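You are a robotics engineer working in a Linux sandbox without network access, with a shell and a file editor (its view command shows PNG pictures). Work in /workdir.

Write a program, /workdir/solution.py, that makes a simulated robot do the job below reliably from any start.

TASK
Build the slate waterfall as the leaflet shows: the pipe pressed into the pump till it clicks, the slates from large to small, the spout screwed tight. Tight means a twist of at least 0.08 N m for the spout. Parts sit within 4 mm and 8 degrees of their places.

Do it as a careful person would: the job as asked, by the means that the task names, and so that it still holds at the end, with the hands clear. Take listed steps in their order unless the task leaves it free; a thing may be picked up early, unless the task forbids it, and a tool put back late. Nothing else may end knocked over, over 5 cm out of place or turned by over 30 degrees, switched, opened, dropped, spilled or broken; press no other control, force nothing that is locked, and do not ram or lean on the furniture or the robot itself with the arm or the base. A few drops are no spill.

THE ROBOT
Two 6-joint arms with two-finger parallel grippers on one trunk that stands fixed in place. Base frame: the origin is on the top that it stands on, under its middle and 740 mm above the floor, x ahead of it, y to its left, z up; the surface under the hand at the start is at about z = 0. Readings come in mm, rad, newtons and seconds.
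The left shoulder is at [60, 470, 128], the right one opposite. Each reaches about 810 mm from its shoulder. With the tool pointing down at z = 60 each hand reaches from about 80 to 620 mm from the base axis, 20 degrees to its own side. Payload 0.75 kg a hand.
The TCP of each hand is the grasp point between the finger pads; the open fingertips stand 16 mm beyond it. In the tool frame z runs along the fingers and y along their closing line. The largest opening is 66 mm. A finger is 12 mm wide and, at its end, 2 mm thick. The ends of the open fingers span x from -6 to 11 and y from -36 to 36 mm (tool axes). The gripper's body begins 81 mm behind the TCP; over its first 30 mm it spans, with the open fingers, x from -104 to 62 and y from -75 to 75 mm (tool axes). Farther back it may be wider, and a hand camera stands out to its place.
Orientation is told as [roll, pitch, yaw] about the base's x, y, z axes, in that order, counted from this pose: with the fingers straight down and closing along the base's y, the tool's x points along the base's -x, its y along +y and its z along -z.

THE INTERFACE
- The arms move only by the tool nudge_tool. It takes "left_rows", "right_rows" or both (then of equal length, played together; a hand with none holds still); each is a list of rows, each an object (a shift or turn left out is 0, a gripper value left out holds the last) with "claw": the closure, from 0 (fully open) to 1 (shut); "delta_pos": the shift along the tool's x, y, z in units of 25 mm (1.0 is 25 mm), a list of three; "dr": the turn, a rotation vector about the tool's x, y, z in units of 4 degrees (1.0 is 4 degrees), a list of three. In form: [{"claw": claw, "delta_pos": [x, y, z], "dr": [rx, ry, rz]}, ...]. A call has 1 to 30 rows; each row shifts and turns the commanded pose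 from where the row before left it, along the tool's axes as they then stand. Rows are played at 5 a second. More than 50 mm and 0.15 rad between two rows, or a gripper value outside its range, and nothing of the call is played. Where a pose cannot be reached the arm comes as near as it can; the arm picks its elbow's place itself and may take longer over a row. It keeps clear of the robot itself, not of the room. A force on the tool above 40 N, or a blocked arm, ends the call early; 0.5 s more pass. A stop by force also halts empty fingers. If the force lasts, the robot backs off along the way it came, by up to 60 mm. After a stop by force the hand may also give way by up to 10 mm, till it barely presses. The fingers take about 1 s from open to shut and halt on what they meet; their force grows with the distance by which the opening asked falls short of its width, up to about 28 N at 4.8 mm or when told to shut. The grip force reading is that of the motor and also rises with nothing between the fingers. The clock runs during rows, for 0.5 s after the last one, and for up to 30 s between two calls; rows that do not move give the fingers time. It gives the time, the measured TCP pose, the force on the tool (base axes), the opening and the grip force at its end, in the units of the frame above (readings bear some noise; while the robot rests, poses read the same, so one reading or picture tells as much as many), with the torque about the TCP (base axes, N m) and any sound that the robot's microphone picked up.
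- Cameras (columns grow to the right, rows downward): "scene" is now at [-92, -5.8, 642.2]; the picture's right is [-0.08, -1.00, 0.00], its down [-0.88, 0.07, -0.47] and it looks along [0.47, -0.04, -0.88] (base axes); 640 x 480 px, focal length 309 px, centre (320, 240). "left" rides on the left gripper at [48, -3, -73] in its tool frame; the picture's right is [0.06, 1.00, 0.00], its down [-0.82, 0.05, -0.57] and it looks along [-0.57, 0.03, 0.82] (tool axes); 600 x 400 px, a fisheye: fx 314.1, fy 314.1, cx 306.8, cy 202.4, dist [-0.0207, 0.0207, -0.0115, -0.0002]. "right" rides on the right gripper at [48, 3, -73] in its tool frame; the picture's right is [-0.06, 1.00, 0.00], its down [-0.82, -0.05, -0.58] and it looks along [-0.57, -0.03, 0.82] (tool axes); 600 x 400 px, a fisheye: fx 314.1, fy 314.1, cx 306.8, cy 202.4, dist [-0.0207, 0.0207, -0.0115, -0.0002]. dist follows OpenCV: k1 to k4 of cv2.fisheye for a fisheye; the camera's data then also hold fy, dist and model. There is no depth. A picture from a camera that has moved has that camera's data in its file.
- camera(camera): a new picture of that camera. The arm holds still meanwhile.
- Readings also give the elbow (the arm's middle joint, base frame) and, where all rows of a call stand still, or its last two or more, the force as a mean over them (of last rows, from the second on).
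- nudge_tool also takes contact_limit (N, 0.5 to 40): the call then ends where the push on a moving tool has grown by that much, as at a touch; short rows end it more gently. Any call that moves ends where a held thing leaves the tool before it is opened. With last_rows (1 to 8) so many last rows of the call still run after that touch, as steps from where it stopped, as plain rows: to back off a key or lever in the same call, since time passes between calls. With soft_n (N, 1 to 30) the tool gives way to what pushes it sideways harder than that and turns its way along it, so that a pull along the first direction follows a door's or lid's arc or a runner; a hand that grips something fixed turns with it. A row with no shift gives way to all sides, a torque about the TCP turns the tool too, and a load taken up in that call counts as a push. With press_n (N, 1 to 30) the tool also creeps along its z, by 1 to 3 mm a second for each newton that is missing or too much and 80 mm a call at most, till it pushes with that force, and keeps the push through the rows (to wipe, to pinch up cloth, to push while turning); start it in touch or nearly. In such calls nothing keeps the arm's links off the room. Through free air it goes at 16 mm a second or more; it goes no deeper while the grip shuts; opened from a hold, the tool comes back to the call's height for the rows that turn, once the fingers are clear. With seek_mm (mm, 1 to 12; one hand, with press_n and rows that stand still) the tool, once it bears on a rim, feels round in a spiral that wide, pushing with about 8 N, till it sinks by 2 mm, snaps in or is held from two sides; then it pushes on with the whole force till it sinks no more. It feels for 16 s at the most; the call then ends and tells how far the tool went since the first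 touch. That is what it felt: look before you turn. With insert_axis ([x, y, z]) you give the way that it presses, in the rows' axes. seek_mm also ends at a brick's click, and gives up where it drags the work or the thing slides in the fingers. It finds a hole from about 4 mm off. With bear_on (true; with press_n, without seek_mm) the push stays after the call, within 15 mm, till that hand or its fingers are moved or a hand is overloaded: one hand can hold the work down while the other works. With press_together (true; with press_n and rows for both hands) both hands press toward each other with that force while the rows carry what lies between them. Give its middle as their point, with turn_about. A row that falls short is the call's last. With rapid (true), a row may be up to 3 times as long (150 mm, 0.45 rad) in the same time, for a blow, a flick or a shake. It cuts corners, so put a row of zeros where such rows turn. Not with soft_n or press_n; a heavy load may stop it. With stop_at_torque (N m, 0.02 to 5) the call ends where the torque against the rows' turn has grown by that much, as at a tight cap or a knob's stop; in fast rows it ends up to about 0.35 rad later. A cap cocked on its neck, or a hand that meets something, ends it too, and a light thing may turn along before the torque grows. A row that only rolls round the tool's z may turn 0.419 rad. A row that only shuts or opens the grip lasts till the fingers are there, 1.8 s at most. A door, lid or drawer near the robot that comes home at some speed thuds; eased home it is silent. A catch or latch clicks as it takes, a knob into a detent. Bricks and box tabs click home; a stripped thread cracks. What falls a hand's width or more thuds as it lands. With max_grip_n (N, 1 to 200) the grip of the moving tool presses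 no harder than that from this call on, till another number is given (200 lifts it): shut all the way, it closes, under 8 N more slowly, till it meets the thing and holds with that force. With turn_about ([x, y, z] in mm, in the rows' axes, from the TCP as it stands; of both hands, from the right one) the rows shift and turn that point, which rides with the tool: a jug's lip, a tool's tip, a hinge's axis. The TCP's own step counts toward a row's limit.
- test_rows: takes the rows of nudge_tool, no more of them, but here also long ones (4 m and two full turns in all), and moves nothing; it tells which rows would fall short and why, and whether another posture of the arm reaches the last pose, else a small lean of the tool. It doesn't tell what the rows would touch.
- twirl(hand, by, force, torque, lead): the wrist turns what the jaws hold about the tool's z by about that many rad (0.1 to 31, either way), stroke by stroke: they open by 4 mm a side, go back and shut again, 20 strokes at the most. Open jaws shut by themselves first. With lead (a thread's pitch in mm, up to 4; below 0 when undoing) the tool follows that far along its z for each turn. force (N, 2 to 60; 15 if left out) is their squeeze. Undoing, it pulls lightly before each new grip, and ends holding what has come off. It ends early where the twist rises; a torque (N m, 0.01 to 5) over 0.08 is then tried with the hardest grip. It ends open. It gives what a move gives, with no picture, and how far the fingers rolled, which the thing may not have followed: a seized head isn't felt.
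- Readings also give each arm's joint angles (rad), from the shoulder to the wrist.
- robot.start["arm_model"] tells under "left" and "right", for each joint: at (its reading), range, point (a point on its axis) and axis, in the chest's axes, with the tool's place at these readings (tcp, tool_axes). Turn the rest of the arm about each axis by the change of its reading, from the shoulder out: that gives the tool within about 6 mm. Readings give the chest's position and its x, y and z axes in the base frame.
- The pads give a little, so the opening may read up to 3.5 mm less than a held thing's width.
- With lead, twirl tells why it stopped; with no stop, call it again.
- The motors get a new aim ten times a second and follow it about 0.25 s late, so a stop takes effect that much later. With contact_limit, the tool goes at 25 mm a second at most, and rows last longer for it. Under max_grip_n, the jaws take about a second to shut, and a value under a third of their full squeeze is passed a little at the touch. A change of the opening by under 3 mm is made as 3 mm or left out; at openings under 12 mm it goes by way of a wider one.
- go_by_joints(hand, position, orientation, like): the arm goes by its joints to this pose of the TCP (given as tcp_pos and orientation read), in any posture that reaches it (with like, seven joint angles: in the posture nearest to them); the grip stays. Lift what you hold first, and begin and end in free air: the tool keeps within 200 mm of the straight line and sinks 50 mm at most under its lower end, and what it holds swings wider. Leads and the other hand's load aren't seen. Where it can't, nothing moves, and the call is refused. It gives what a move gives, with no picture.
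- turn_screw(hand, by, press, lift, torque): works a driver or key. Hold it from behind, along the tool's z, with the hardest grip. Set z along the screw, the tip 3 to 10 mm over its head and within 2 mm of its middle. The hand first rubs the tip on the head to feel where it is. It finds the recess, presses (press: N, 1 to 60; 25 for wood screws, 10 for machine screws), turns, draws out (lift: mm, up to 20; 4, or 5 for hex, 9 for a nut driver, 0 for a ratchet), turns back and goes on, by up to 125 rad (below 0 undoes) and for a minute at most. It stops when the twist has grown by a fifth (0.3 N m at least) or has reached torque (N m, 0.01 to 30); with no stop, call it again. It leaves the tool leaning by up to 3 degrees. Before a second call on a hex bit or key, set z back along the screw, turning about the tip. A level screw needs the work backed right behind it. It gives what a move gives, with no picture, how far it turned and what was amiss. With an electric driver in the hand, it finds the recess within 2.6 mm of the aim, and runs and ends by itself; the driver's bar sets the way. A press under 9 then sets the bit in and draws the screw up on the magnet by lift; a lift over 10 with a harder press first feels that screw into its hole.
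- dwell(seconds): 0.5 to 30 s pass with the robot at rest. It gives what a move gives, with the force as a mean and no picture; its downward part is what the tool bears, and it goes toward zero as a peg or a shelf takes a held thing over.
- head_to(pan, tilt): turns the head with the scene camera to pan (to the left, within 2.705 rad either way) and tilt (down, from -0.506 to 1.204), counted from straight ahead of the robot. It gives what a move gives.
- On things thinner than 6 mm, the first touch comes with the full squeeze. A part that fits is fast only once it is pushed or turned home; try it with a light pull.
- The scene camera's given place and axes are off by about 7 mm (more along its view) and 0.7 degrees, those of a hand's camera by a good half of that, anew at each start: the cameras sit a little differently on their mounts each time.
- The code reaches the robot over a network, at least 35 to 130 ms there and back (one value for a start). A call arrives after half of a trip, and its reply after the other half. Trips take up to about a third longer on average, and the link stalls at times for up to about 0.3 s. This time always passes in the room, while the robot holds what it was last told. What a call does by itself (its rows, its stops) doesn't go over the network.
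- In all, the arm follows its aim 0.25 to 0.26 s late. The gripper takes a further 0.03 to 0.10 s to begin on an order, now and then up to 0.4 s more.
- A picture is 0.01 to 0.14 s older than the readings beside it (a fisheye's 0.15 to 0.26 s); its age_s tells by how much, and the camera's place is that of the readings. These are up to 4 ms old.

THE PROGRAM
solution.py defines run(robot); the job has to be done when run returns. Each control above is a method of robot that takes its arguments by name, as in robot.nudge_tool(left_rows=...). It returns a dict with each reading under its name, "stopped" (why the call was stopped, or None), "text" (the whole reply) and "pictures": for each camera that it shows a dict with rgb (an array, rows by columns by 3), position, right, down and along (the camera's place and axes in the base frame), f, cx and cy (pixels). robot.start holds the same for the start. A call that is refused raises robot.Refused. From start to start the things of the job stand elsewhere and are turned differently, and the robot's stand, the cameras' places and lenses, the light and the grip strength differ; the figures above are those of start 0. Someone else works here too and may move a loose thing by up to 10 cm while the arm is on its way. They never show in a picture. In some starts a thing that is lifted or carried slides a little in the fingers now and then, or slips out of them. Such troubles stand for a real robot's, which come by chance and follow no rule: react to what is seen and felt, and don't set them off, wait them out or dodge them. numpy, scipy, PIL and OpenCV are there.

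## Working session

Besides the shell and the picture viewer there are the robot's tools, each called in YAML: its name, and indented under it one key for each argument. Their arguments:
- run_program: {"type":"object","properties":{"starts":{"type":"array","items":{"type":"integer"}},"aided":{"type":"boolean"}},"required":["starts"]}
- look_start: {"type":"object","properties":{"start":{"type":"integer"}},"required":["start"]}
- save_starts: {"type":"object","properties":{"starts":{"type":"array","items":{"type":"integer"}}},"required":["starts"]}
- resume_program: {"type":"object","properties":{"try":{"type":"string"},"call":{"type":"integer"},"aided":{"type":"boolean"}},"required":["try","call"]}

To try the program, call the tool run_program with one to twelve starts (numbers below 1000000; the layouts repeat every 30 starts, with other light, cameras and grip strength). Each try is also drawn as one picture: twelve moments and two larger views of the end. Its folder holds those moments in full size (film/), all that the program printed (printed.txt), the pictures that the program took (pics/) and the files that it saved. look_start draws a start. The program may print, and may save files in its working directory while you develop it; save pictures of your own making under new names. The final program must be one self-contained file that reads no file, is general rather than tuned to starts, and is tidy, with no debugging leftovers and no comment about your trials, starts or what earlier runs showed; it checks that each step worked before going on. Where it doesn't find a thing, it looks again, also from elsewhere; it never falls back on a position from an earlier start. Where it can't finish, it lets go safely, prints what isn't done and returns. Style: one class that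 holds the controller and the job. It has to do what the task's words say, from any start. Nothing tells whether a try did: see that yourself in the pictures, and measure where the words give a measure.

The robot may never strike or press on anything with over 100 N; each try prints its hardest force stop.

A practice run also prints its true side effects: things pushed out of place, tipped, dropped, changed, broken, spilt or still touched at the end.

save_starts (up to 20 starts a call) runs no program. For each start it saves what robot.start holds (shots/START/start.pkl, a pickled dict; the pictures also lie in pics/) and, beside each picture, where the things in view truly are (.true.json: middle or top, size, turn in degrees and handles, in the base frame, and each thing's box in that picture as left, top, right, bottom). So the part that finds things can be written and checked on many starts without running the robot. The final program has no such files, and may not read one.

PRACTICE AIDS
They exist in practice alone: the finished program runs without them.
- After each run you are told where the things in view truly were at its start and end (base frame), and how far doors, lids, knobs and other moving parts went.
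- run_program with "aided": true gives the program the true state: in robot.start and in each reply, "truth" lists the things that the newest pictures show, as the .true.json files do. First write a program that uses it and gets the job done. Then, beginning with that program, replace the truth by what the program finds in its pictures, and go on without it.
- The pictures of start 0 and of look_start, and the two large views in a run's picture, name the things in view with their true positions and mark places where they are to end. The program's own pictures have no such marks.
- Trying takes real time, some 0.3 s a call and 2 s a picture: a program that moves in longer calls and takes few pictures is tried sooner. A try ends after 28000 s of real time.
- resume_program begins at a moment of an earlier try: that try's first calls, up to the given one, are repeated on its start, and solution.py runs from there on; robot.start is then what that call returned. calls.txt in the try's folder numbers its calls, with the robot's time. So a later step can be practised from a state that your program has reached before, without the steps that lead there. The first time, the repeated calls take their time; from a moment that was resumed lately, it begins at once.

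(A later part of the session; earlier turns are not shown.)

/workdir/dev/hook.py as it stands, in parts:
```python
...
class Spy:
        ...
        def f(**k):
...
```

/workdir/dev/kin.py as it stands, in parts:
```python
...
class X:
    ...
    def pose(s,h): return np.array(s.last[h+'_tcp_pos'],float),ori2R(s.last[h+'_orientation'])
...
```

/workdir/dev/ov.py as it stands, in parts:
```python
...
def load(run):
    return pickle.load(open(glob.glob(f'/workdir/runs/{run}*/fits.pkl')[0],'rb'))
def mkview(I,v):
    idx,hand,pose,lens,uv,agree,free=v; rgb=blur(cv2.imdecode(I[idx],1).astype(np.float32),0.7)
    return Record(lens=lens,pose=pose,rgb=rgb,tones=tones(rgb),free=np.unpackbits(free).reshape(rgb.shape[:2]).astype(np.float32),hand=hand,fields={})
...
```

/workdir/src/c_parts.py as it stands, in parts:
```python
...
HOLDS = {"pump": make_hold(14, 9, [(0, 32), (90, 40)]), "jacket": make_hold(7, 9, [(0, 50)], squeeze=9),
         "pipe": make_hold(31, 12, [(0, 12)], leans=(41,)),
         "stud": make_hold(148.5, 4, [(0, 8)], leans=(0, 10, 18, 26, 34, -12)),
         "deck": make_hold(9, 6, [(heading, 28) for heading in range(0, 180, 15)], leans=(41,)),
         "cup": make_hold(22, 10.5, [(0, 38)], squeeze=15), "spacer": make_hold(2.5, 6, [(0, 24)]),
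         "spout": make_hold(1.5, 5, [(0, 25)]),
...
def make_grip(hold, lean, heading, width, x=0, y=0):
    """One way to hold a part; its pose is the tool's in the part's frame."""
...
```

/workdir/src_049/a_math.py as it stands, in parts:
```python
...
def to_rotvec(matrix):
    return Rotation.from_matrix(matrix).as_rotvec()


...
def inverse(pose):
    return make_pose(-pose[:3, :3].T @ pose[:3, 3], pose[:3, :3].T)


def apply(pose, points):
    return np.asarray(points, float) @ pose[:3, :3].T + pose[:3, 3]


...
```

run_program:
  starts: [126,127,129,137,149,135]
  aided: true

```text
start 126: the program ran to its end; ended at 2268 s after 1624 calls; force stops 0; side effects: none; picture: runs/051_start126/film.png
truly, at the start (base frame, mm): waterfall basin middle [335.0, 201.0, 28.0], turned -73.0 degrees; cordless pump middle [190.0, 378.0, 17.0], turned -64.0 degrees; filter jacket middle [87.0, 600.0, 13.0], turned -141.0 degrees; basin deck middle [417.0, 512.0, 11.0], turned 85.0 degrees; largest slate middle [105.0, 161.0, 5.0], turned -65.0 degrees; spacer middle [344.0, -140.0, 7.0], turned -102.0 degrees; large slate middle [100.0, 14.0, 5.0], turned 93.0 degrees; spacer middle [472.0, 114.0, 7.0], turned 3.0 degrees; middle slate middle [429.0, -35.0, 5.0], turned -144.0 degrees; spacer middle [478.0, -145.0, 7.0], turned -100.0 degrees; small slate middle [551.0, -65.0, 5.0], turned -38.0 degrees; spacer middle [419.0, -204.0, 7.0], turned -157.0 degrees; smallest slate middle [383.0, -304.0, 5.0], turned 95.0 degrees; plant cup middle [544.0, -215.0, 33.0], turned 129.0 degrees; plant cup middle [343.0, -68.0, 33.0], turned -87.0 degrees; riser pipe middle [279.0, 533.0, 84.0], turned -126.0 degrees
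truly, at the end (base frame, mm): waterfall basin middle [335.0, 201.0, 28.0], turned -73.0 degrees; basin deck middle [336.0, 201.0, 57.0], turned 107.0 degrees; largest slate middle [336.0, 200.0, 72.0], turned -73.0 degrees; large slate middle [336.0, 200.0, 96.0], turned 166.0 degrees; spacer middle [336.0, 201.0, 156.0], turned 152.0 degrees; middle slate middle [336.0, 201.0, 120.0], turned -134.0 degrees; small slate middle [336.0, 201.0, 144.0], turned -54.0 degrees; smallest slate middle [336.0, 201.0, 168.0], turned -162.0 degrees; plant cup middle [403.0, 139.0, 56.0], turned -152.0 degrees; plant cup middle [270.0, 262.0, 56.0], turned -24.0 degrees; spout middle [335.0, 201.0, 189.0], turned -116.0 degrees; wiper head middle [55.0, 835.0, 23.0], turned -90.0 degrees; garden base middle [305.0, -680.0, 12.0], turned -90.0 degrees; pipe holder middle [279.0, 533.0, 15.0], turned -126.0 degrees; cottage middle [250.0, -485.0, 26.0], turned -90.0 degrees; rake head middle [105.0, 895.0, 22.0], turned -90.0 degrees
The waterfall is built.
rec 0 tests 58 END t=2268 cpu=71 pics=174

start 127: the program ran to its end; ended at 2241 s after 1564 calls; force stops 0; side effects: none; picture: runs/051_start127/film.png
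truly, at the start (base frame, mm): waterfall basin middle [217.0, 177.0, 28.0], turned 157.0 degrees; cordless pump middle [190.0, 352.0, 17.0], turned 34.0 degrees; filter jacket middle [115.0, 629.0, 13.0], turned 165.0 degrees; basin deck middle [385.0, 487.0, 11.0], turned -97.0 degrees; largest slate middle [445.0, -78.0, 5.0], turned 65.0 degrees; spacer middle [557.0, -51.0, 7.0], turned -167.0 degrees; large slate middle [415.0, 220.0, 5.0], turned 120.0 degrees; spacer middle [515.0, -206.0, 7.0], turned 134.0 degrees; middle slate middle [163.0, -271.0, 5.0], turned -135.0 degrees; spacer middle [404.0, 106.0, 7.0], turned -127.0 degrees; small slate middle [629.0, -117.0, 5.0], turned 20.0 degrees; spacer middle [653.0, -40.0, 7.0], turned 140.0 degrees; smallest slate middle [292.0, -163.0, 5.0], turned 9.0 degrees; plant cup middle [292.0, -231.0, 33.0], turned 88.0 degrees; plant cup middle [461.0, 54.0, 33.0], turned 174.0 degrees; riser pipe middle [204.0, 520.0, 84.0], turned -68.0 degrees
truly, at the end (base frame, mm): waterfall basin middle [218.0, 177.0, 28.0], turned 157.0 degrees; basin deck middle [218.0, 177.0, 57.0], turned -23.0 degrees; largest slate middle [218.0, 177.0, 72.0], turned -23.0 degrees; large slate middle [218.0, 177.0, 96.0], turned -143.0 degrees; middle slate middle [218.0, 177.0, 120.0], turned -84.0 degrees; small slate middle [218.0, 177.0, 144.0], turned 177.0 degrees; smallest slate middle [218.0, 177.0, 168.0], turned -112.0 degrees; plant cup middle [128.0, 166.0, 56.0], turned 33.0 degrees; plant cup middle [309.0, 188.0, 56.0], turned 123.0 degrees; spout middle [218.0, 177.0, 189.0], turned -145.0 degrees; wiper head middle [55.0, 835.0, 23.0], turned -90.0 degrees; pipe holder middle [203.0, 515.0, 15.0], turned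 -69.0 degrees; garden base middle [305.0, -680.0, 12.0], turned -90.0 degrees; cottage middle [250.0, -485.0, 26.0], turned -90.0 degrees; brush head middle [5.0, 895.0, 20.0], turned -90.0 degrees; fir trunk middle [335.0, -495.0, 34.0], turned -90.0 degrees
The waterfall is built.
rec 1 tests 63 END t=2241 cpu=51 pics=189

start 129: the program ran to its end; ended at 577 s after 486 calls; force stops 3, the hardest at 49 N; side effects: fall pipe holder is still touched; fall pipe is still touched; picture: runs/051_start129/film.png
truly, at the start (base frame, mm): waterfall basin middle [299.0, 54.0, 28.0], turned -26.0 degrees; cordless pump middle [314.0, 298.0, 17.0], turned 110.0 degrees; filter jacket middle [190.0, 352.0, 13.0], turned -4.0 degrees; basin deck middle [391.0, 436.0, 11.0], turned -170.0 degrees; largest slate middle [301.0, -198.0, 5.0], turned 10.0 degrees; spacer middle [229.0, -118.0, 7.0], turned 6.0 degrees; large slate middle [422.0, -372.0, 5.0], turned -1.0 degrees; spacer middle [375.0, -124.0, 7.0], turned -144.0 degrees; middle slate middle [104.0, -268.0, 5.0], turned -70.0 degrees; spacer middle [219.0, -333.0, 7.0], turned 147.0 degrees; small slate middle [608.0, -290.0, 5.0], turned -106.0 degrees; spacer middle [290.0, -296.0, 7.0], turned 84.0 degrees; smallest slate middle [119.0, 73.0, 5.0], turned -81.0 degrees; plant cup middle [128.0, -46.0, 33.0], turned 96.0 degrees; plant cup middle [478.0, -293.0, 33.0], turned -46.0 degrees; riser pipe middle [222.0, 422.0, 84.0], turned -100.0 degrees
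truly, at the end (base frame, mm): waterfall basin middle [299.0, 53.0, 28.0], turned -26.0 degrees; cordless pump middle [300.0, 53.0, 23.0], turned 154.0 degrees; filter jacket middle [299.0, 53.0, 25.0], turned 154.0 degrees; basin deck middle [391.0, 436.0, 11.0], turned -170.0 degrees; largest slate middle [301.0, -198.0, 5.0], turned 10.0 degrees; spacer middle [229.0, -118.0, 7.0], turned 6.0 degrees; large slate middle [422.0, -372.0, 5.0], turned -1.0 degrees; spacer middle [375.0, -124.0, 7.0], turned -144.0 degrees; middle slate middle [104.0, -268.0, 5.0], turned -70.0 degrees; spacer middle [219.0, -333.0, 7.0], turned 147.0 degrees; small slate middle [608.0, -290.0, 5.0], turned -106.0 degrees; spacer middle [290.0, -296.0, 7.0], turned 84.0 degrees; smallest slate middle [119.0, 73.0, 5.0], turned -81.0 degrees; plant cup middle [128.0, -46.0, 33.0], turned 96.0 degrees; plant cup middle [478.0, -293.0, 33.0], turned -46.0 degrees; riser pipe middle [189.0, 398.0, 53.0], turned -64.0 degrees
SystemError('too many recoveries')
rec 9 tests 30 END t=576 cpu=16 pics=51

start 137: the program ran to its end; ended at 2281 s after 1671 calls; force stops 0; side effects: none; picture: runs/051_start137/film.png
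truly, at the start (base frame, mm): waterfall basin middle [320.0, 157.0, 28.0], turned -91.0 degrees; cordless pump middle [304.0, 671.0, 17.0], turned -124.0 degrees; filter jacket middle [259.0, 380.0, 13.0], turned 75.0 degrees; basin deck middle [417.0, 416.0, 11.0], turned -90.0 degrees; largest slate middle [183.0, 101.0, 5.0], turned 94.0 degrees; spacer middle [473.0, 193.0, 7.0], turned -118.0 degrees; large slate middle [362.0, -16.0, 5.0], turned -16.0 degrees; spacer middle [134.0, 5.0, 7.0], turned 26.0 degrees; middle slate middle [148.0, -130.0, 5.0], turned 12.0 degrees; spacer middle [430.0, -145.0, 7.0], turned -49.0 degrees; small slate middle [153.0, -308.0, 5.0], turned -132.0 degrees; spacer middle [288.0, -104.0, 7.0], turned 33.0 degrees; smallest slate middle [239.0, -27.0, 5.0], turned 12.0 degrees; plant cup middle [487.0, -223.0, 33.0], turned -69.0 degrees; plant cup middle [382.0, -288.0, 33.0], turned 66.0 degrees; riser pipe middle [250.0, 562.0, 84.0], turned -97.0 degrees
truly, at the end (base frame, mm): waterfall basin middle [321.0, 157.0, 28.0], turned -91.0 degrees; basin deck middle [321.0, 156.0, 57.0], turned -91.0 degrees; largest slate middle [321.0, 157.0, 72.0], turned 90.0 degrees; spacer middle [321.0, 157.0, 156.0], turned -75.0 degrees; large slate middle [321.0, 157.0, 96.0], turned -31.0 degrees; middle slate middle [321.0, 157.0, 120.0], turned -151.0 degrees; small slate middle [321.0, 157.0, 144.0], turned 108.0 degrees; smallest slate middle [321.0, 157.0, 168.0], turned -2.0 degrees; plant cup middle [277.0, 236.0, 56.0], turned 32.0 degrees; plant cup middle [365.0, 78.0, 56.0], turned 31.0 degrees; spout middle [321.0, 157.0, 189.0], turned 83.0 degrees; wiper head middle [55.0, 835.0, 23.0], turned -90.0 degrees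; pipe holder middle [250.0, 562.0, 15.0], turned -97.0 degrees; garden base middle [305.0, -680.0, 12.0], turned -90.0 degrees; cottage middle [250.0, -485.0, 26.0], turned -90.0 degrees; brush head middle [5.0, 895.0, 20.0], turned -90.0 degrees
The waterfall is built.
rec 4 tests 51 END t=2281 cpu=69 pics=190

start 149: the program ran to its end; ended at 818 s after 634 calls; force stops 0; side effects: none; picture: runs/051_start149/film.png
truly, at the start (base frame, mm): waterfall basin middle [204.0, 35.0, 28.0], turned 172.0 degrees; cordless pump middle [182.0, 374.0, 17.0], turned 148.0 degrees; filter jacket middle [260.0, 488.0, 13.0], turned -19.0 degrees; basin deck middle [421.0, 284.0, 11.0], turned -90.0 degrees; largest slate middle [35.0, -315.0, 5.0], turned 171.0 degrees; spacer middle [153.0, -133.0, 7.0], turned 12.0 degrees; large slate middle [490.0, -256.0, 5.0], turned 100.0 degrees; spacer middle [168.0, -179.0, 7.0], turned -131.0 degrees; middle slate middle [385.0, -58.0, 5.0], turned -85.0 degrees; spacer middle [589.0, -350.0, 7.0], turned -54.0 degrees; small slate middle [358.0, -178.0, 5.0], turned 84.0 degrees; spacer middle [339.0, -330.0, 7.0], turned -26.0 degrees; smallest slate middle [253.0, -329.0, 5.0], turned -144.0 degrees; plant cup middle [330.0, -256.0, 33.0], turned 17.0 degrees; plant cup middle [246.0, -221.0, 33.0], turned -1.0 degrees; riser pipe middle [271.0, 380.0, 84.0], turned -120.0 degrees
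truly, at the end (base frame, mm): waterfall basin middle [204.0, 35.0, 28.0], turned 172.0 degrees; basin deck middle [203.0, 34.0, 57.0], turned 172.0 degrees; largest slate middle [80.0, -340.0, 5.0], turned 157.0 degrees; spacer middle [153.0, -133.0, 7.0], turned 12.0 degrees; large slate middle [490.0, -256.0, 5.0], turned 100.0 degrees; spacer middle [168.0, -179.0, 7.0], turned -131.0 degrees; middle slate middle [385.0, -58.0, 5.0], turned -85.0 degrees; spacer middle [589.0, -350.0, 7.0], turned -54.0 degrees; small slate middle [358.0, -178.0, 5.0], turned 84.0 degrees; spacer middle [339.0, -330.0, 7.0], turned -26.0 degrees; smallest slate middle [253.0, -329.0, 5.0], turned -144.0 degrees; plant cup middle [120.0, -1.0, 56.0], turned 49.0 degrees; plant cup middle [287.0, 70.0, 56.0], turned -41.0 degrees; riser pipe middle [204.0, 35.0, 105.0], turned -23.0 degrees; spout middle [556.0, -246.0, 15.0], turned 73.0 degrees; wiper head middle [55.0, 685.0, 23.0], turned -90.0 degrees
no hand can take the largest slate to its place; not done: largest slate, spacer, large slate, spacer, middle slate, spacer, small slate, spacer, smallest slate, spout
rec 8 tests 120 END t=818 cpu=42 pics=84

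start 135: the program ran to its end; ended at 832 s after 566 calls; force stops 0; side effects: none; picture: runs/051_start135/film.png
truly, at the start (base frame, mm): waterfall basin middle [385.0, 252.0, 28.0], turned -89.0 degrees; cordless pump middle [267.0, 507.0, 17.0], turned 106.0 degrees; filter jacket middle [175.0, 720.0, 13.0], turned 107.0 degrees; basin deck middle [411.0, 511.0, 11.0], turned -96.0 degrees; largest slate middle [225.0, 219.0, 5.0], turned -89.0 degrees; spacer middle [259.0, 31.0, 7.0], turned 41.0 degrees; large slate middle [122.0, 318.0, 5.0], turned -123.0 degrees; spacer middle [74.0, 170.0, 7.0], turned 28.0 degrees; middle slate middle [386.0, 12.0, 5.0], turned 132.0 degrees; spacer middle [567.0, -171.0, 7.0], turned -160.0 degrees; small slate middle [391.0, -146.0, 5.0], turned -105.0 degrees; spacer middle [93.0, 31.0, 7.0], turned -85.0 degrees; smallest slate middle [559.0, -73.0, 5.0], turned -154.0 degrees; plant cup middle [198.0, 46.0, 33.0], turned -124.0 degrees; plant cup middle [243.0, -113.0, 33.0], turned 144.0 degrees; riser pipe middle [228.0, 593.0, 84.0], turned -87.0 degrees
truly, at the end (base frame, mm): waterfall basin middle [385.0, 252.0, 28.0], turned -89.0 degrees; basin deck middle [386.0, 251.0, 57.0], turned -89.0 degrees; largest slate middle [225.0, 219.0, 5.0], turned -89.0 degrees; spacer middle [259.0, 31.0, 7.0], turned 41.0 degrees; large slate middle [122.0, 318.0, 5.0], turned -123.0 degrees; spacer middle [74.0, 170.0, 7.0], turned 28.0 degrees; middle slate middle [386.0, 12.0, 5.0], turned 132.0 degrees; spacer middle [567.0, -171.0, 7.0], turned -160.0 degrees; small slate middle [391.0, -146.0, 5.0], turned -105.0 degrees; spacer middle [93.0, 31.0, 7.0], turned -85.0 degrees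; smallest slate middle [559.0, -73.0, 5.0], turned -154.0 degrees; plant cup middle [198.0, 46.0, 33.0], turned -124.0 degrees; plant cup middle [243.0, -113.0, 33.0], turned 144.0 degrees; riser pipe middle [385.0, 252.0, 105.0], turned 169.0 degrees; spout middle [307.0, -206.0, 15.0], turned 77.0 degrees; pipe holder middle [228.0, 593.0, 15.0], turned -87.0 degrees
SystemError('too many recoveries')
rec 9 tests 14 END t=832 cpu=39 pics=98
```

```bash
cd /workdir; W=190 ./st 051_start127 051_start137 051_start149 051_start135 | grep -v "heard"; W=230 ./lg 051_start129 | awk '$1>330' | grep -v check_guide | head -40
```

```text
## 051_start127 The waterfall is built. rec 1 tests 63 END t=2241 cpu=51 pics=189 
 296 TROUBLE in pick the pipe isn't where it was
 510 ease_in -> True(222.5 179.4 45.6 y157.2 t0.1)
 802 put_down (375.0 -25.0 0.0 y0.0 t0.0)
1234 put_down (375.0 -25.0 0.0 y90.0 t0.0)
1453 put_down (350.0 -25.0 0.0 y135.0 t0.0)
1577 confirm -> False right spacer (257.3 -417.3 0.0 y0.0 t0.0) 0.51 #390
1580 confirm -> False right spacer (233.7 -380.7 0.0 y0.0 t0.0) 0.51 #391
1584 confirm -> False right spacer (235.1 -410.3 0.0 y0.0 t0.0) 0.51 #392
1595 confirm -> False left spacer (601.6 736.5 0.0 y0.0 t0.0) 0.46 #393
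1615 confirm -> False right spacer (235.3 -410.3 0.0 y0.0 t0.0) 0.51 #394
1618 confirm -> False right spacer (249.6 -386.1 0.0 y0.0 t0.0) 0.51 #395 true cottage roof [250.0, -390.0, 16.0] y-90
pump:102 jacket:169 pipe:275 pipe:299 deck:418 cup:532 cup:668 largest:762 spacer:912 large:1012 spacer:1125 middle:1196 spacer:1335 small:1426 spacer:1562 smallest:1772 spout:1838 
## 051_start137 The waterfall is built. rec 4 tests 51 END t=2281 cpu=69 pics=190 
 159 confirm -> False right pump (111.0 -396.2 0.0 y44.6 t0.0) 0.47 #71
 198 confirm -> False right pump (109.4 -394.7 0.0 y43.6 t0.0) 0.45 #72
 379 TROUBLE in pick the left arm finds no way to the pipe
 384 TROUBLE in pick the left arm finds no way to the pipe
 558 ease_in -> True(325.6 159.8 45.3 y89.3 t0.5)
 614 put_down (75.0 125.0 0.0 y90.0 t0.0)
 841 put_down (125.0 250.0 0.0 y0.0 t0.0)
1241 put_down (100.0 150.0 0.0 y90.0 t0.0)
1324 insert -> False rel (0.5 -0.8 69.3 y-0.2 t0.5)
1333 insert -> False rel (0.4 -0.1 69.2 y-0.1 t0.4)
1342 insert -> False rel (0.6 -1.0 69.1 y0.1 t0.7)
1344 TROUBLE in place the middle slate doesn't go into its place
1345 put_down (100.0 150.0 0.0 y-90.0 t0.0)
1412 insert -> False rel (0.4 -0.5 69.0 y0.1 t0.4)
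1421 insert -> False rel (0.0 -0.1 69.0 y0.2 t0.6)
1430 insert -> False rel (1.0 -1.0 68.9 y0.0 t0.7)
1433 TROUBLE in place the middle slate doesn't go into its place
1433 put_down (75.0 225.0 0.0 y0.0 t0.0)
1655 put_down (75.0 150.0 0.0 y-45.0 t0.0)
pump:99 jacket:309 pipe:373 pipe:382 pipe:387 deck:488 cup:576 cup:705 largest:788 spacer:948 large:1021 spacer:1118 middle:1214 middle:1364 middle:1450 spacer:1527 small:1619 spacer:1747 smallest:1808 spout:1895 
## 051_start149 no hand can take the largest slate to its place; not done: largest slate, spacer, large slate, spacer, middle slate, spacer, small slate, spacer, smallest slate, spout rec 8 tests 120 END t=818 cpu=42
 119 TROUBLE in pick the pump isn't where it was
 126 confirm -> False left pump (177.1 375.1 0.0 y-31.3 t0.0) 1.97 #42
 752 TROUBLE in pick the fingers didn't get the largest slate
 769 confirm -> False right largest slate (32.4 -314.7 1.4 y171.8 t0.0) 1.87 #228
 776 TROUBLE in fetch no hand can take the largest slate to its place
 782 TROUBLE in fetch no hand can take the largest slate to its place
 788 TROUBLE in fetch no hand can take the largest slate to its place
 794 TROUBLE in fetch no hand can take the largest slate to its place
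 799 TROUBLE in fetch no hand can take the largest slate to its place
 804 TROUBLE in fetch no hand can take the largest slate to its place
pump:106 pump:123 jacket:223 pipe:291 deck:406 cup:490 cup:635 largest:704 largest:760 largest:780 largest:785 largest:791 largest:796 largest:802 
## 051_start135 SystemError('too many recoveries') rec 9 tests 14 END t=832 cpu=39 pics=98 
 362 TROUBLE in complete the pipe hasn't clicked
 408 TROUBLE in complete the pipe hasn't clicked
 453 TROUBLE in complete the pipe hasn't clicked
 574 ease_in -> True(387.9 257.4 45.0 y91.9 t0.6)
 620 TROUBLE in confirm the right hand's views of the basin don't agree
 663 TROUBLE in confirm the right hand's views of the basin don't agree
 705 TROUBLE in confirm the right hand's views of the basin don't agree
 747 TROUBLE in confirm the right hand's views of the basin don't agree
 789 TROUBLE in confirm the right hand's views of the basin don't agree
 832 TROUBLE in confirm the right hand's views of the basin don't agree
pump:99 jacket:158 pipe:258 pipe:364 pipe:410 pipe:455 deck:502 cup:592 cup:640 cup:682 cup:724 cup:766 cup:808 
 336 check_hold -> #76 sup 0.90 moved [-0.9  0.1 -1.9] [ 0.7  1.1 -0. ] at (223.7 424.6 97.8 y-135.2 t1.2) w10.9
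 336 pick -> width 10.9
 336 place left
 348 check_hold -> #86 sup 0.90 moved [ 2.5  0.2 -2.2] [ 0.1 -3.3 -0. ] at (302.1 47.2 97.2 y3.8 t3.0) w10.9
 351 check_hold -> #87 sup 0.90 moved [ 0. -0.  0.] [-0. -0. -0.] at (300.1 52.5 65.7 y4.1 t0.6) w10.9
 355 lower -> 64:-1.2,1.5,-0.9|-0 58:-1.7,0.1,-1.9|2 53:-1.6,2.0,-4.1|1 49:-0.1,-0.4,-0.1|1 46:-0.9,0.3,-0.1|1
 358 enter -> True after 4 steps: 45:0.1,0.4,-0.5|-0 42:0.3,-0.8,0.3|2 38:0.0,-0.8,-0.3|1 36:0.3,-1.0,0.5|1
 359 lower -> CONTACT 28:3.3,-2.2,7.4|9
 360 check_hold -> #93 sup 0.90 moved [0. 0. 0.] [0. 0. 0.] at (305.4 46.0 36.0 y3.8 t1.1) w10.9
 360 insert -> False rel (3.9 -2.8 10.0 y-0.2 t1.1)
 366 check_hold -> #103 sup 0.87 moved [-2.8  0.8  0.3] [1.1 3.7 0. ] at (296.8 50.9 66.7 y4.2 t4.4) w10.9
 370 lower -> 64:-3.5,-0.9,-2.3|1 58:-1.3,0.7,-0.9|2 53:-0.1,1.0,-1.5|1 49:-0.3,1.4,-1.0|1 46:-0.4,0.0,-1.1|2
 373 enter -> True after 4 steps: 45:-0.2,1.1,-2.2|-2 42:-0.8,1.0,-0.5|-0 38:-0.9,-0.4,-0.4|0 36:-0.4,-0.9,0.8|1
 374 lower -> CONTACT 28:3.3,-1.6,7.6|7
 375 check_hold -> #109 sup 0.87 moved [0. 0. 0.] [0. 0. 0.] at (305.1 46.6 35.8 y4.3 t1.1) w10.9
 375 insert -> False rel (3.7 -2.0 9.8 y0.0 t1.1)
 380 check_hold -> #119 sup 0.90 moved [-3.4 -0.1  1. ] [-0.1  4.5  0. ] at (297.3 49.0 68.1 y4.6 t4.7) w10.9
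 385 lower -> 64:-2.8,-1.6,-3.9|1 58:-1.2,-0.5,-1.3|1 53:-1.1,-0.7,0.1|1 49:0.2,0.2,-0.6|1 46:-0.0,0.3,-0.3|1
 444 enter -> True after 76 steps: 43:0.0,-1.5,-0.3|-3 40:0.0,-0.7,-2.0|2 36:-0.1,-0.1,0.4|2 33:3.6,0.3,2.0|6 31:3.5,0.6,4.5|4 43:0.2,0.9,1.3|-2 40:-0.4,-1.6,1.2|1 36:-0.4,1.0,-0.6|3 33:0.3,0.3,1.5|4 31:2.4,-0.5,3.8|7 43:-0.6,-1.6
 445 lower -> CONTACT 28:2.5,0.3,4.3|5
 446 check_hold -> #125 sup 0.90 moved [0. 0. 0.] [0. 0. 0.] at (304.2 48.7 32.0 y4.4 t0.6) w10.9
 446 insert -> False rel (3.0 0.1 6.0 y0.2 t0.6)
 449 TROUBLE in place the pipe doesn't go into its place
 449 recover 
 451 put_down (222.6 422.8 0.0 y-135.0 t0.0)
 464 check_hold -> #135 sup 0.90 moved [0. 0. 0.] [0. 0. 0.] at (222.3 423.3 99.0 y-135.0 t0.1) w10.9
 470 lower -> 54:0.3,0.0,-0.6|1 48:1.0,-0.2,-0.4|1 43:-0.3,-0.1,-0.8|0 39:0.5,0.1,-1.0|1 36:-0.4,-0.1,-0.9|1
 473 enter -> True after 4 steps: 35:0.9,0.2,-0.6|-0 32:0.4,0.0,0.1|1 28:-0.1,-0.4,-0.5|2 26:-0.6,-0.1,0.4|1
 474 lower -> CONTACT 18:-2.4,-2.5,2.3|9
 475 check_hold -> #139 sup 0.90 moved [0. 0. 0.] [0. 0. 0.] at (220.4 420.0 19.8 y-134.9 t0.9) w10.9
 475 insert -> False rel (3.5 0.4 19.8 y0.1 t0.9)
 475 TROUBLE in put_down the pipe doesn't go back into its stand
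 475 recover 
 481 put_down (222.6 422.8 0.0 y-135.0 t0.0)
 485 check_hold -> #149 sup 0.90 moved [0. 0. 0.] [0. 0. 0.] at (223.3 423.0 99.2 y-134.9 t0.1) w10.9
 491 lower -> 54:-0.6,1.4,-1.4|1 48:-0.4,-0.4,-0.4|2 43:-1.2,1.0,-0.1|1 39:-0.1,0.7,-1.0|1 36:-0.0,0.1,-1.2|1
 494 enter -> True after 4 steps: 35:0.2,0.1,-0.4|-1 32:0.7,1.0,-0.6|2 28:0.5,0.1,0.3|2 26:0.1,0.2,-0.2|1
 499 lower -> CONTACT 18:1.0,0.7,1.1|4 13:-0.2,-1.4,1.0|4 6:0.2,-0.3,0.4|2 3:0.2,-0.1,0.3|2 0:-0.5,-0.8,-0.4|2 -3:-0.5,-0.5,1.2|3 -6:-0.4,-0.9,3.9|18
 500 check_hold -> #153 sup 0.90 moved [0. 0. 0.] [0. 0. 0.] at (222.5 421.7 -2.2 y-135.1 t0.8) w10.7
 500 insert -> False rel (0.9 0.7 -2.2 y-0.1 t0.8)
```

```bash
cd /workdir; W=220 ./lg 051_start135 | awk '$1>295 && $1<505' | grep -v "check_guide\|measure" | cut -c1-220; W=220 ./lg 051_start137 | awk '$1>1285 && $1<1330'; W=220 ./lg 051_start149 | awk '$1>704 && $1<775'; cd dev; cat > t.py <<'E'
from ov import *
for run in ('051_start135',):
    F,I=load(run)
    print(run,[(i,round(f['t']),f['who'][:5],round(f['support'],2),round(f['seen'],2)) for i,f in enumerate(F) if f['views'][0][1]=='right' and f['t']<625 and f['who']=='calibrate'][:60])
E
python3 t.py | sed 's/np.float..//g'; python3 ov.py 051_start129 76 86 87 93 103 149
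```

```text
 302 check_hold -> #77 sup 0.86 moved [ 0.  0. -0.] [ 0. -0.  0.] at (387.3 256.5 98.9 y61.9 t0.4) w10.6
 305 check_hold -> #78 sup 0.90 moved [0. 0. 0.] [ 0. -0. -0.] at (387.2 256.3 69.1 y61.8 t0.6) w10.6
 309 lower -> 64:-1.3,-1.2,-0.1|1 58:-0.5,0.3,-1.6|2 53:0.4,0.1,-0.9|1 49:0.5,-0.7,0.5|2 46:-0.5,-0.7,-0.3|-0
 313 enter -> True after 4 steps: 45:-0.5,-0.3,-0.1|1 42:0.0,-0.1,-0.7|1 38:0.1,-0.3,1.0|1 35:-0.2,-0.1,-0.3|1
 315 lower -> CONTACT 28:-0.4,-0.3,0.3|2 25:-0.4,-0.5,1.5|5 22:0.6,0.1,4.2|10
 315 insert -> True rel (0.4 -0.5 0.4 y-0.1 t0.7)
 331 inspect -> left basin (387.5 258.6 0.0 y91.6 t0.0) true waterfall basin [385.0, 252.0, 28.0] y-89
 331 review -> None
 331 plan_regrip -> left lean 0 w 8 cost 0.1 from (388.2 258.5 26.8 y-28.2 t0.1) to False
 338 fit#87 approach pipe sup 0.85 seen 1.00 n97 moved [-0.   0.1  0.2] [0.2 0.2 0. ]
 345 steps 220:-0.1,0.1,1.7|2 210:-0.0,0.0,0.3|3 202:0.3,0.2,-1.1|2 195:0.0,-0.2,0.3|2 189:-0.3,-0.1,-1.1|2 184:-0.1,0.3,0.0|2 180:0.0,0.2,-0.1|2
 362 press_home -> False
 362 TROUBLE in complete the pipe hasn't clicked
 362 recover 
 364 install ======== pipe
 376 inspect -> left basin (387.5 258.6 -0.0 y91.6 t0.0) true waterfall basin [385.0, 252.0, 28.0] y-89
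 376 review -> None
 376 plan_regrip -> left lean 10 w 8 cost 0.7 from (388.3 258.5 26.8 y-28.1 t0.2) to False
 384 fit#94 approach pipe sup 0.81 seen 1.00 n107 moved [-0.  -0.6 -0.1] [-0.1  0.2 -0. ]
 391 steps 221:0.2,-0.1,-0.2|2 211:-0.2,0.5,0.8|2 203:0.2,0.9,-2.0|3 196:-0.2,0.7,-1.0|3 190:0.1,-0.3,-0.5|3 185:-0.5,-0.3,-0.1|3 181:0.7,-1.0,0.1|3
 408 press_home -> False
 408 TROUBLE in complete the pipe hasn't clicked
 408 recover 
 410 install ======== pipe
 422 inspect -> left basin (387.5 258.5 0.0 y91.6 t0.0) true waterfall basin [385.0, 252.0, 28.0] y-89
 422 review -> None
 422 plan_regrip -> left lean -12 w 8 cost 1.2 from (388.5 258.2 26.3 y-43.2 t0.1) to False
 429 fit#101 approach pipe sup 0.82 seen 1.00 n76 moved [ 0.8 -1.4 -0.6] [-0.2 -0.   0. ]
 436 steps 220:0.7,0.8,-0.2|1 210:-0.4,-0.6,1.0|2 202:0.1,-0.2,0.9|2 195:-0.2,-0.5,1.1|2 189:-0.4,0.0,0.3|2 184:-0.2,-0.3,-0.4|2 180:-0.3,-0.4,-2.2|1
 453 press_home -> False
 453 TROUBLE in complete the pipe hasn't clicked
 453 recover 
 455 install ======== pipe
 467 inspect -> left basin (387.2 258.7 0.0 y91.6 t0.0) true waterfall basin [385.0, 252.0, 28.0] y-89
 467 review -> None
 467 plan_regrip -> left lean 18 w 8 cost 1.7 from (388.2 259.0 26.3 y-28.2 t0.2) to False
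 475 fit#108 approach pipe sup 0.78 seen 1.00 n106 moved [ 1.  -1.5  0.3] [-0.3 -0.2 -0. ]
 482 steps 222:0.1,-0.5,1.1|3 212:0.4,0.7,-1.8|1 204:-0.2,0.4,-0.9|2 197:-1.1,0.0,-0.1|3 191:-1.2,0.0,-0.9|2 186:0.0,0.2,-0.6|2 182:-0.1,0.5,0.4|2
 488 REPLY nudge_tool None ['heard: snap']
 491 press_home -> True
 502 inspect -> left basin (387.5 258.6 0.0 y91.6 t0.0) true waterfall basin [385.0, 252.0, 28.0] y-89
 502 review -> None
 502 install ======== deck
1290 fit#328 measure built pipe sup 0.54 seen 0.59 n68 moved [ 0.2 -0.1  0.3] [ 0.1  0.3 -0. ] rel (0.2 -0.6 26.3 y-29.8 t0.3)
1290 fit#329 measure deck sup 0.97 seen 0.45 n185 moved [-1.4  0.2 -0.7] [ 0.3 -0.2  0. ] rel (-1.1 -0.5 45.2 y0.0 t0.3)
1290 fit#330 measure spacer sup 0.89 seen 0.76 n61 moved [-2.9 -0.5 -0.1] [-0.4  0.  -0. ] rel (-2.5 -0.6 100.8 y-15.0 t0.4)
1290 inspect -> left basin (325.1 160.9 0.0 y89.0 t0.0) true waterfall basin [321.0, 157.0, 28.0] y-91
1290 pick middle slate left lean 10 w 48 cost 1.8 from (98.6 150.3 0.0 y-90.0 t0.0) to (325.2 157.8 115.0 y29.0 t0.0)
1298 fit#331 approach middle slate sup 0.83 seen 0.96 n76 moved [-0.  -0.2 -0. ] [0.  0.  0.3]
1305 steps 47:-0.3,1.3,0.1|3 37:-0.1,1.4,-0.7|2 29:0.2,0.0,0.1|2 22:-0.1,-0.7,-0.1|2 16:-0.4,-0.4,-0.4|2 11:-0.5,0.7,-0.7|2 7:0.1,-0.4,-0.4|2
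1311 check_hold -> #332 sup 0.90 moved [-0.9 -0.  -0. ] [ 0.  -0.1  0. ] at (99.4 152.2 98.4 y-89.7 t0.4) w47.5
1311 pick -> width 47.5
1311 place left
1319 check_hold -> #342 sup 0.89 moved [-0.3 -0.1 -2.2] [-0.3  0.3  0.1] at (325.1 161.4 206.2 y29.2 t0.6) w47.5
1319 fit#343 check_guide basin sup 0.97 seen 0.28 n61 moved [ 0.2  0.5 -0.2] [0. 0. 0.]
1319 fit#344 check_guide pipe sup 0.00 seen 0.00 n0 moved [ 0.  0. -0.] [0. 0. 0.]
1324 lower -> CONTACT 198:-0.6,-1.0,-1.5|0 192:-0.2,-0.6,-1.6|1 187:-0.4,-0.8,0.0|1 183:0.4,-0.5,1.4|4 180:0.6,-0.7,4.3|7
1324 insert -> False rel (0.5 -0.8 69.3 y-0.2 t0.5)
1329 check_hold -> #345 sup 0.90 moved [-0.  0. -0.] [0. 0. 0.] at (325.4 161.4 203.8 y29.1 t0.2) w47.5
1329 fit#346 check_guide basin sup 0.97 seen 0.28 n60 moved [ 0.1  0.5 -0.1] [0. 0. 0.]
1329 fit#347 check_guide pipe sup 0.00 seen 0.00 n0 moved [ 0.  0. -0.] [0. 0. 0.]
 710 confirm -> True right largest slate (32.9 -313.3 0.0 y171.2 t0.0) 1.87 #226 true largest slate [35.0, -315.0, 5.0] y171
 710 plan_relay -> right lean 38 w 60 cost 7.6 from (32.9 -313.3 0.0 y-8.8 t0.0) to (425.0 100.0 0.0 y90.0 t0.0)
 710 pick largest slate right lean 38 w 60 cost 7.6 from (32.9 -313.3 0.0 y-8.8 t0.0) to (425.0 100.0 0.0 y90.0 t0.0)
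 742 fit#227 approach largest slate sup 0.76 seen 0.92 n76 moved [0.3 1.4 1.4] [0.  0.  0.6]
 749 steps 50:-0.0,-0.1,-1.2|2 40:-0.3,0.2,1.1|3 32:-0.4,-0.1,0.5|2 25:0.3,0.6,0.0|2 19:-0.9,-0.2,-0.7|2 14:0.8,-1.7,0.1|2 10:-0.7,-0.5,-0.8|1
 752 TROUBLE in pick the fingers didn't get the largest slate
 752 recover 
 760 install ======== largest slate
 769 confirm -> False right largest slate (32.4 -314.7 1.4 y171.8 t0.0) 1.87 #228
051_start135 [(158, 620, 'calib', (0.94), 0.89), (159, 620, 'calib', (0.9), 0.76), (160, 620, 'calib', (0.94), 0.6), (161, 620, 'calib', (0.94), 0.71)]
```

View /workdir/view/a.png

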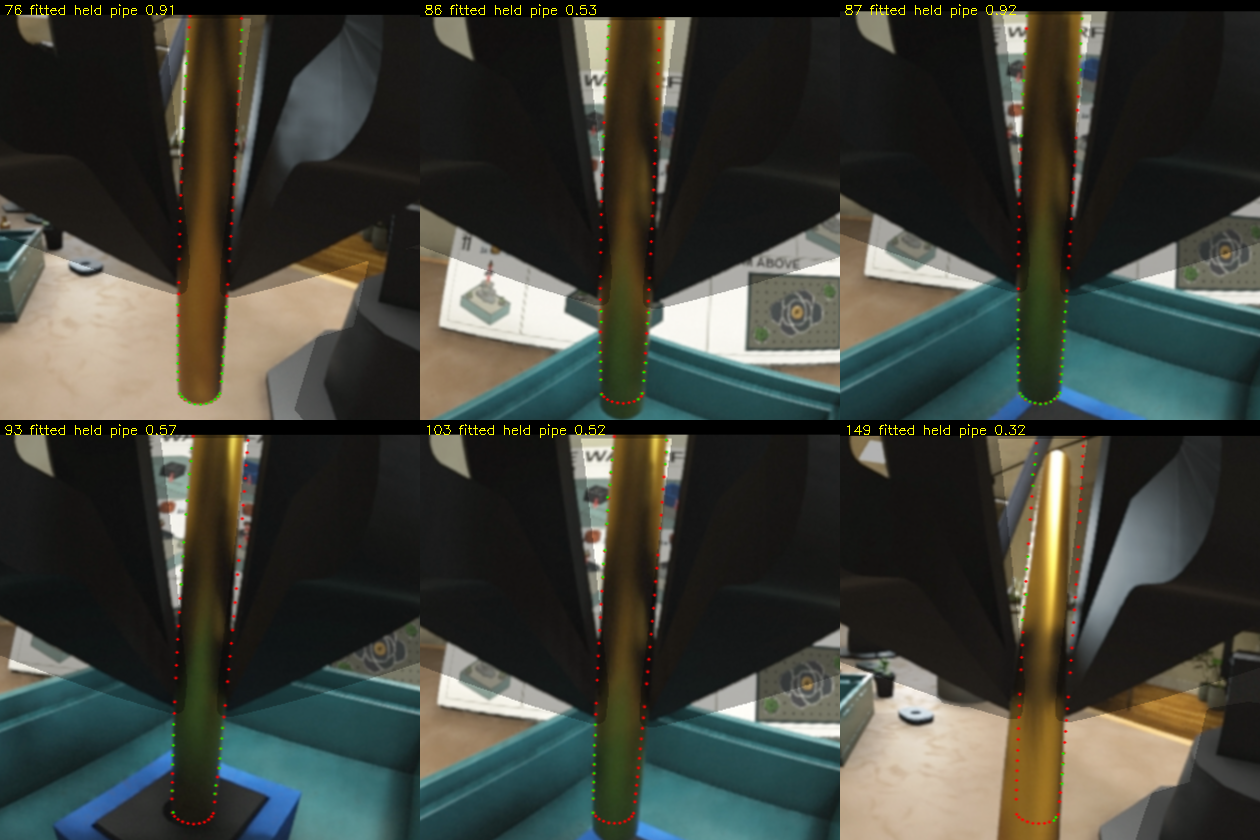

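```bash
cd /workdir/dev; cat > t.py <<'E'
from ov import *
F,I=load('051_start129')
for i in range(72,110):
    f=F[i]
    if 'pipe' in f['kind']: 
        h=inverse(f['tools']['left'])@f['pose']; print(i,round(f['t']),f['who'],f['kind'],'%.2f %.2f'%(f['support'],f['seen']),apply(inverse(make_grip(HOLDS['pipe'],41,0,12).pose.T.T@np.eye(4)) if 0 else make_grip(HOLDS['pipe'],41,0,12).pose,h[:3,3]).round(1),np.degrees(to_rotvec((make_grip(HOLDS['pipe'],41,0,12).pose@h)[:3,:3])).round(1))
ims=[]
for i in (76,86,87,93,103):
    V=mkview(I,F[i]['views'][0]); im=np.uint8(255*np.clip(V.rgb[::-1,::-1,::-1]/255,0,1)**.7)[170:390,230:370]; im=cv2.resize(im,None,fx=2.4,fy=2.4,interpolation=cv2.INTER_CUBIC)
    for y in range(0,528,48): cv2.line(im,(0,y),(30,y),(0,0,255))
    ims.append(im)
cv2.imwrite('/workdir/view/a.png',np.hstack(ims))
E
python3 t.py; W=200 ../lg 051_start129 | awk '$1>300 && $1<362' | grep -v "lower\|enter"
```

```text
73 312 recognise pipe 0.86 1.00 [ 209.3   -9.6 -121.9] [-15.9 -24.1  65. ]
75 321 approach pipe 0.85 0.91 [ -0.3  -0.8 -50.1] [ -0.4  -0.3 135. ]
76 336 fitted held pipe 0.91 0.37 [-1.   0.1 -0.8] [0.6 1.1 0.2]
77 348 fitted held pipe 0.60 0.37 [-1.   0.1 -0.8] [0.6 1.1 0.2]
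78 348 fitted held pipe 0.90 0.39 [ 1.4  0.3 -3. ] [ 0.6 -2.2  0.1]
79 348 fitted held pipe 0.73 0.42 [ 2.2  0.4 -4.3] [0.1 1.2 0.2]
80 348 fitted held pipe 0.73 0.36 [-3.1 -0.3  1.1] [0.3 0.3 0.2]
81 348 fitted held pipe 0.67 0.39 [-4.1 -0.5  1.4] [-0.5  5.5  0.2]
82 348 fitted held pipe 0.88 0.39 [ 2.3  0.4 -3.9] [ 0.7 -3.   0.2]
83 348 fitted held pipe 0.48 0.46 [-12.2  -1.6   2.2] [-2.  16.4  0.5]
84 348 fitted held pipe 0.53 0.34 [ 7.6  1.  -1.8] [  1.5 -10.1   0.4]
85 348 fitted held pipe 0.51 0.40 [-4.8 -0.5 -4. ] [0.2 1.1 0.2]
86 348 fitted held pipe 0.53 0.39 [2.  0.3 2. ] [-0.   2.   0.2]
87 351 fitted held pipe 0.92 0.39 [ 1.4  0.3 -3. ] [ 0.6 -2.2  0.1]
90 360 fitted held pipe 0.23 0.30 [ 1.4  0.4 -3. ] [ 0.6 -2.2  0.1]
91 360 fitted held pipe 0.69 0.26 [ 0.1  1.5 -3. ] [ 2.2 -0.6  0.2]
92 360 fitted held pipe 0.56 0.27 [ 3.7  2.3 -6.8] [ 2.4 -0.9  0.2]
93 360 fitted held pipe 0.57 0.33 [-2.1  1.2  0.1] [ 2.4 -1.   0.2]
94 366 fitted held pipe 0.23 0.39 [ 1.4  0.4 -3. ] [ 0.6 -2.2  0.1]
95 366 fitted held pipe 0.87 0.38 [-1.4  1.1 -2.9] [1.7 1.5 0.2]
96 366 fitted held pipe 0.61 0.40 [ 3.8  1.  -7.9] [ 1.4 -1.   0.2]
97 366 fitted held pipe 0.88 0.35 [-3.4  1.  -0.7] [2.  0.7 0.2]
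98 366 fitted held pipe 0.89 0.38 [-3.3  0.9 -1.2] [1.5 3.9 0.1]
99 366 fitted held pipe 0.61 0.38 [ 1.4  1.3 -5.4] [ 1.9 -1.4  0.3]
100 366 fitted held pipe 0.58 0.47 [-12.3  -0.1  -1.1] [ 0.1 15.4  0.1]
101 366 fitted held pipe 0.32 0.32 [12.3  0.5 -3. ] [  0.9 -15.7   0.3]
102 366 fitted held pipe 0.65 0.37 [-4.4  1.2 -8. ] [2.  0.6 0.2]
103 366 fitted held pipe 0.52 0.36 [ 4.6  2.1 -0.5] [ 2.3 -1.4  0.2]
106 375 fitted held pipe 0.35 0.28 [-1.4  1.1 -2.9] [1.7 1.5 0.2]
107 375 fitted held pipe 0.71 0.28 [-3.8  1.3 -2.7] [1.9 4.6 0.2]
108 375 fitted held pipe 0.56 0.29 [ 1.2  2.2 -6.6] [2.2 2.4 0.2]
109 375 fitted held pipe 0.59 0.36 [-4.2  1.2  0. ] [2.3 1.8 0.2]
 306 fit#71 measure pump sup 0.84 seen 0.82 n61 moved [-0.7  0.5  0.4] [1.2 0.8 0.2] rel (0.7 -0.5 6.3 y-179.7 t1.5)
 306 fit#72 measure jacket sup 0.99 seen 1.00 n129 moved [ 0.4 -0.5  0.2] [-0.3 -0.1  0.1] rel (-0.3 0.6 12.2 y-179.7 t0.3)
 306 inspect -> left basin (301.5 49.7 0.0 y153.6 t0.0) true waterfall basin [299.0, 54.0, 28.0] y-26
 306 review -> None
 306 install ======== pipe
 312 confirm -> True left pipe (223.6 421.3 5.0 y0.0 t0.0) 1.86 #74 true riser pipe [218.0, 426.0, 84.0] y-100
 312 plan_relay -> None
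 312 pick pipe left lean 41 w 12 cost 7.1 from (223.6 421.3 5.0 y-135.0 t0.0) to (301.3 49.6 27.2 y3.8 t0.0)
 321 fit#75 approach pipe sup 0.85 seen 0.91 n80 moved [-1.   1.5  0.9] [-0.   0.2  0. ]
 330 steps 84:0.4,1.1,-0.5|2 74:-0.7,0.4,-0.1|2 66:0.3,0.2,0.3|1 59:-0.1,0.6,0.3|2 53:0.5,0.2,-0.1|2 48:0.4,-0.6,-0.3|2 44:-0.4,-0.1,-0.2|2
 336 check_hold -> #76 sup 0.90 moved [-0.9  0.1 -1.9] [ 0.7  1.1 -0. ] at (223.7 424.6 97.8 y-135.2 t1.2) w10.9
 336 pick -> width 10.9
 336 place left
 348 check_hold -> #86 sup 0.90 moved [ 2.5  0.2 -2.2] [ 0.1 -3.3 -0. ] at (302.1 47.2 97.2 y3.8 t3.0) w10.9
 351 check_hold -> #87 sup 0.90 moved [ 0. -0.  0.] [-0. -0. -0.] at (300.1 52.5 65.7 y4.1 t0.6) w10.9
 351 fit#88 check_guide basin sup 0.93 seen 0.41 n89 moved [-1.1  0.9  0.1] [0.  0.  0.1]
 351 fit#89 check_guide pump sup 0.93 seen 0.28 n28 moved [ 0.4 -1.   0. ] [-0.  -0.   0.2]
 360 check_hold -> #93 sup 0.90 moved [0. 0. 0.] [0. 0. 0.] at (305.4 46.0 36.0 y3.8 t1.1) w10.9
 360 insert -> False rel (3.9 -2.8 10.0 y-0.2 t1.1)
```

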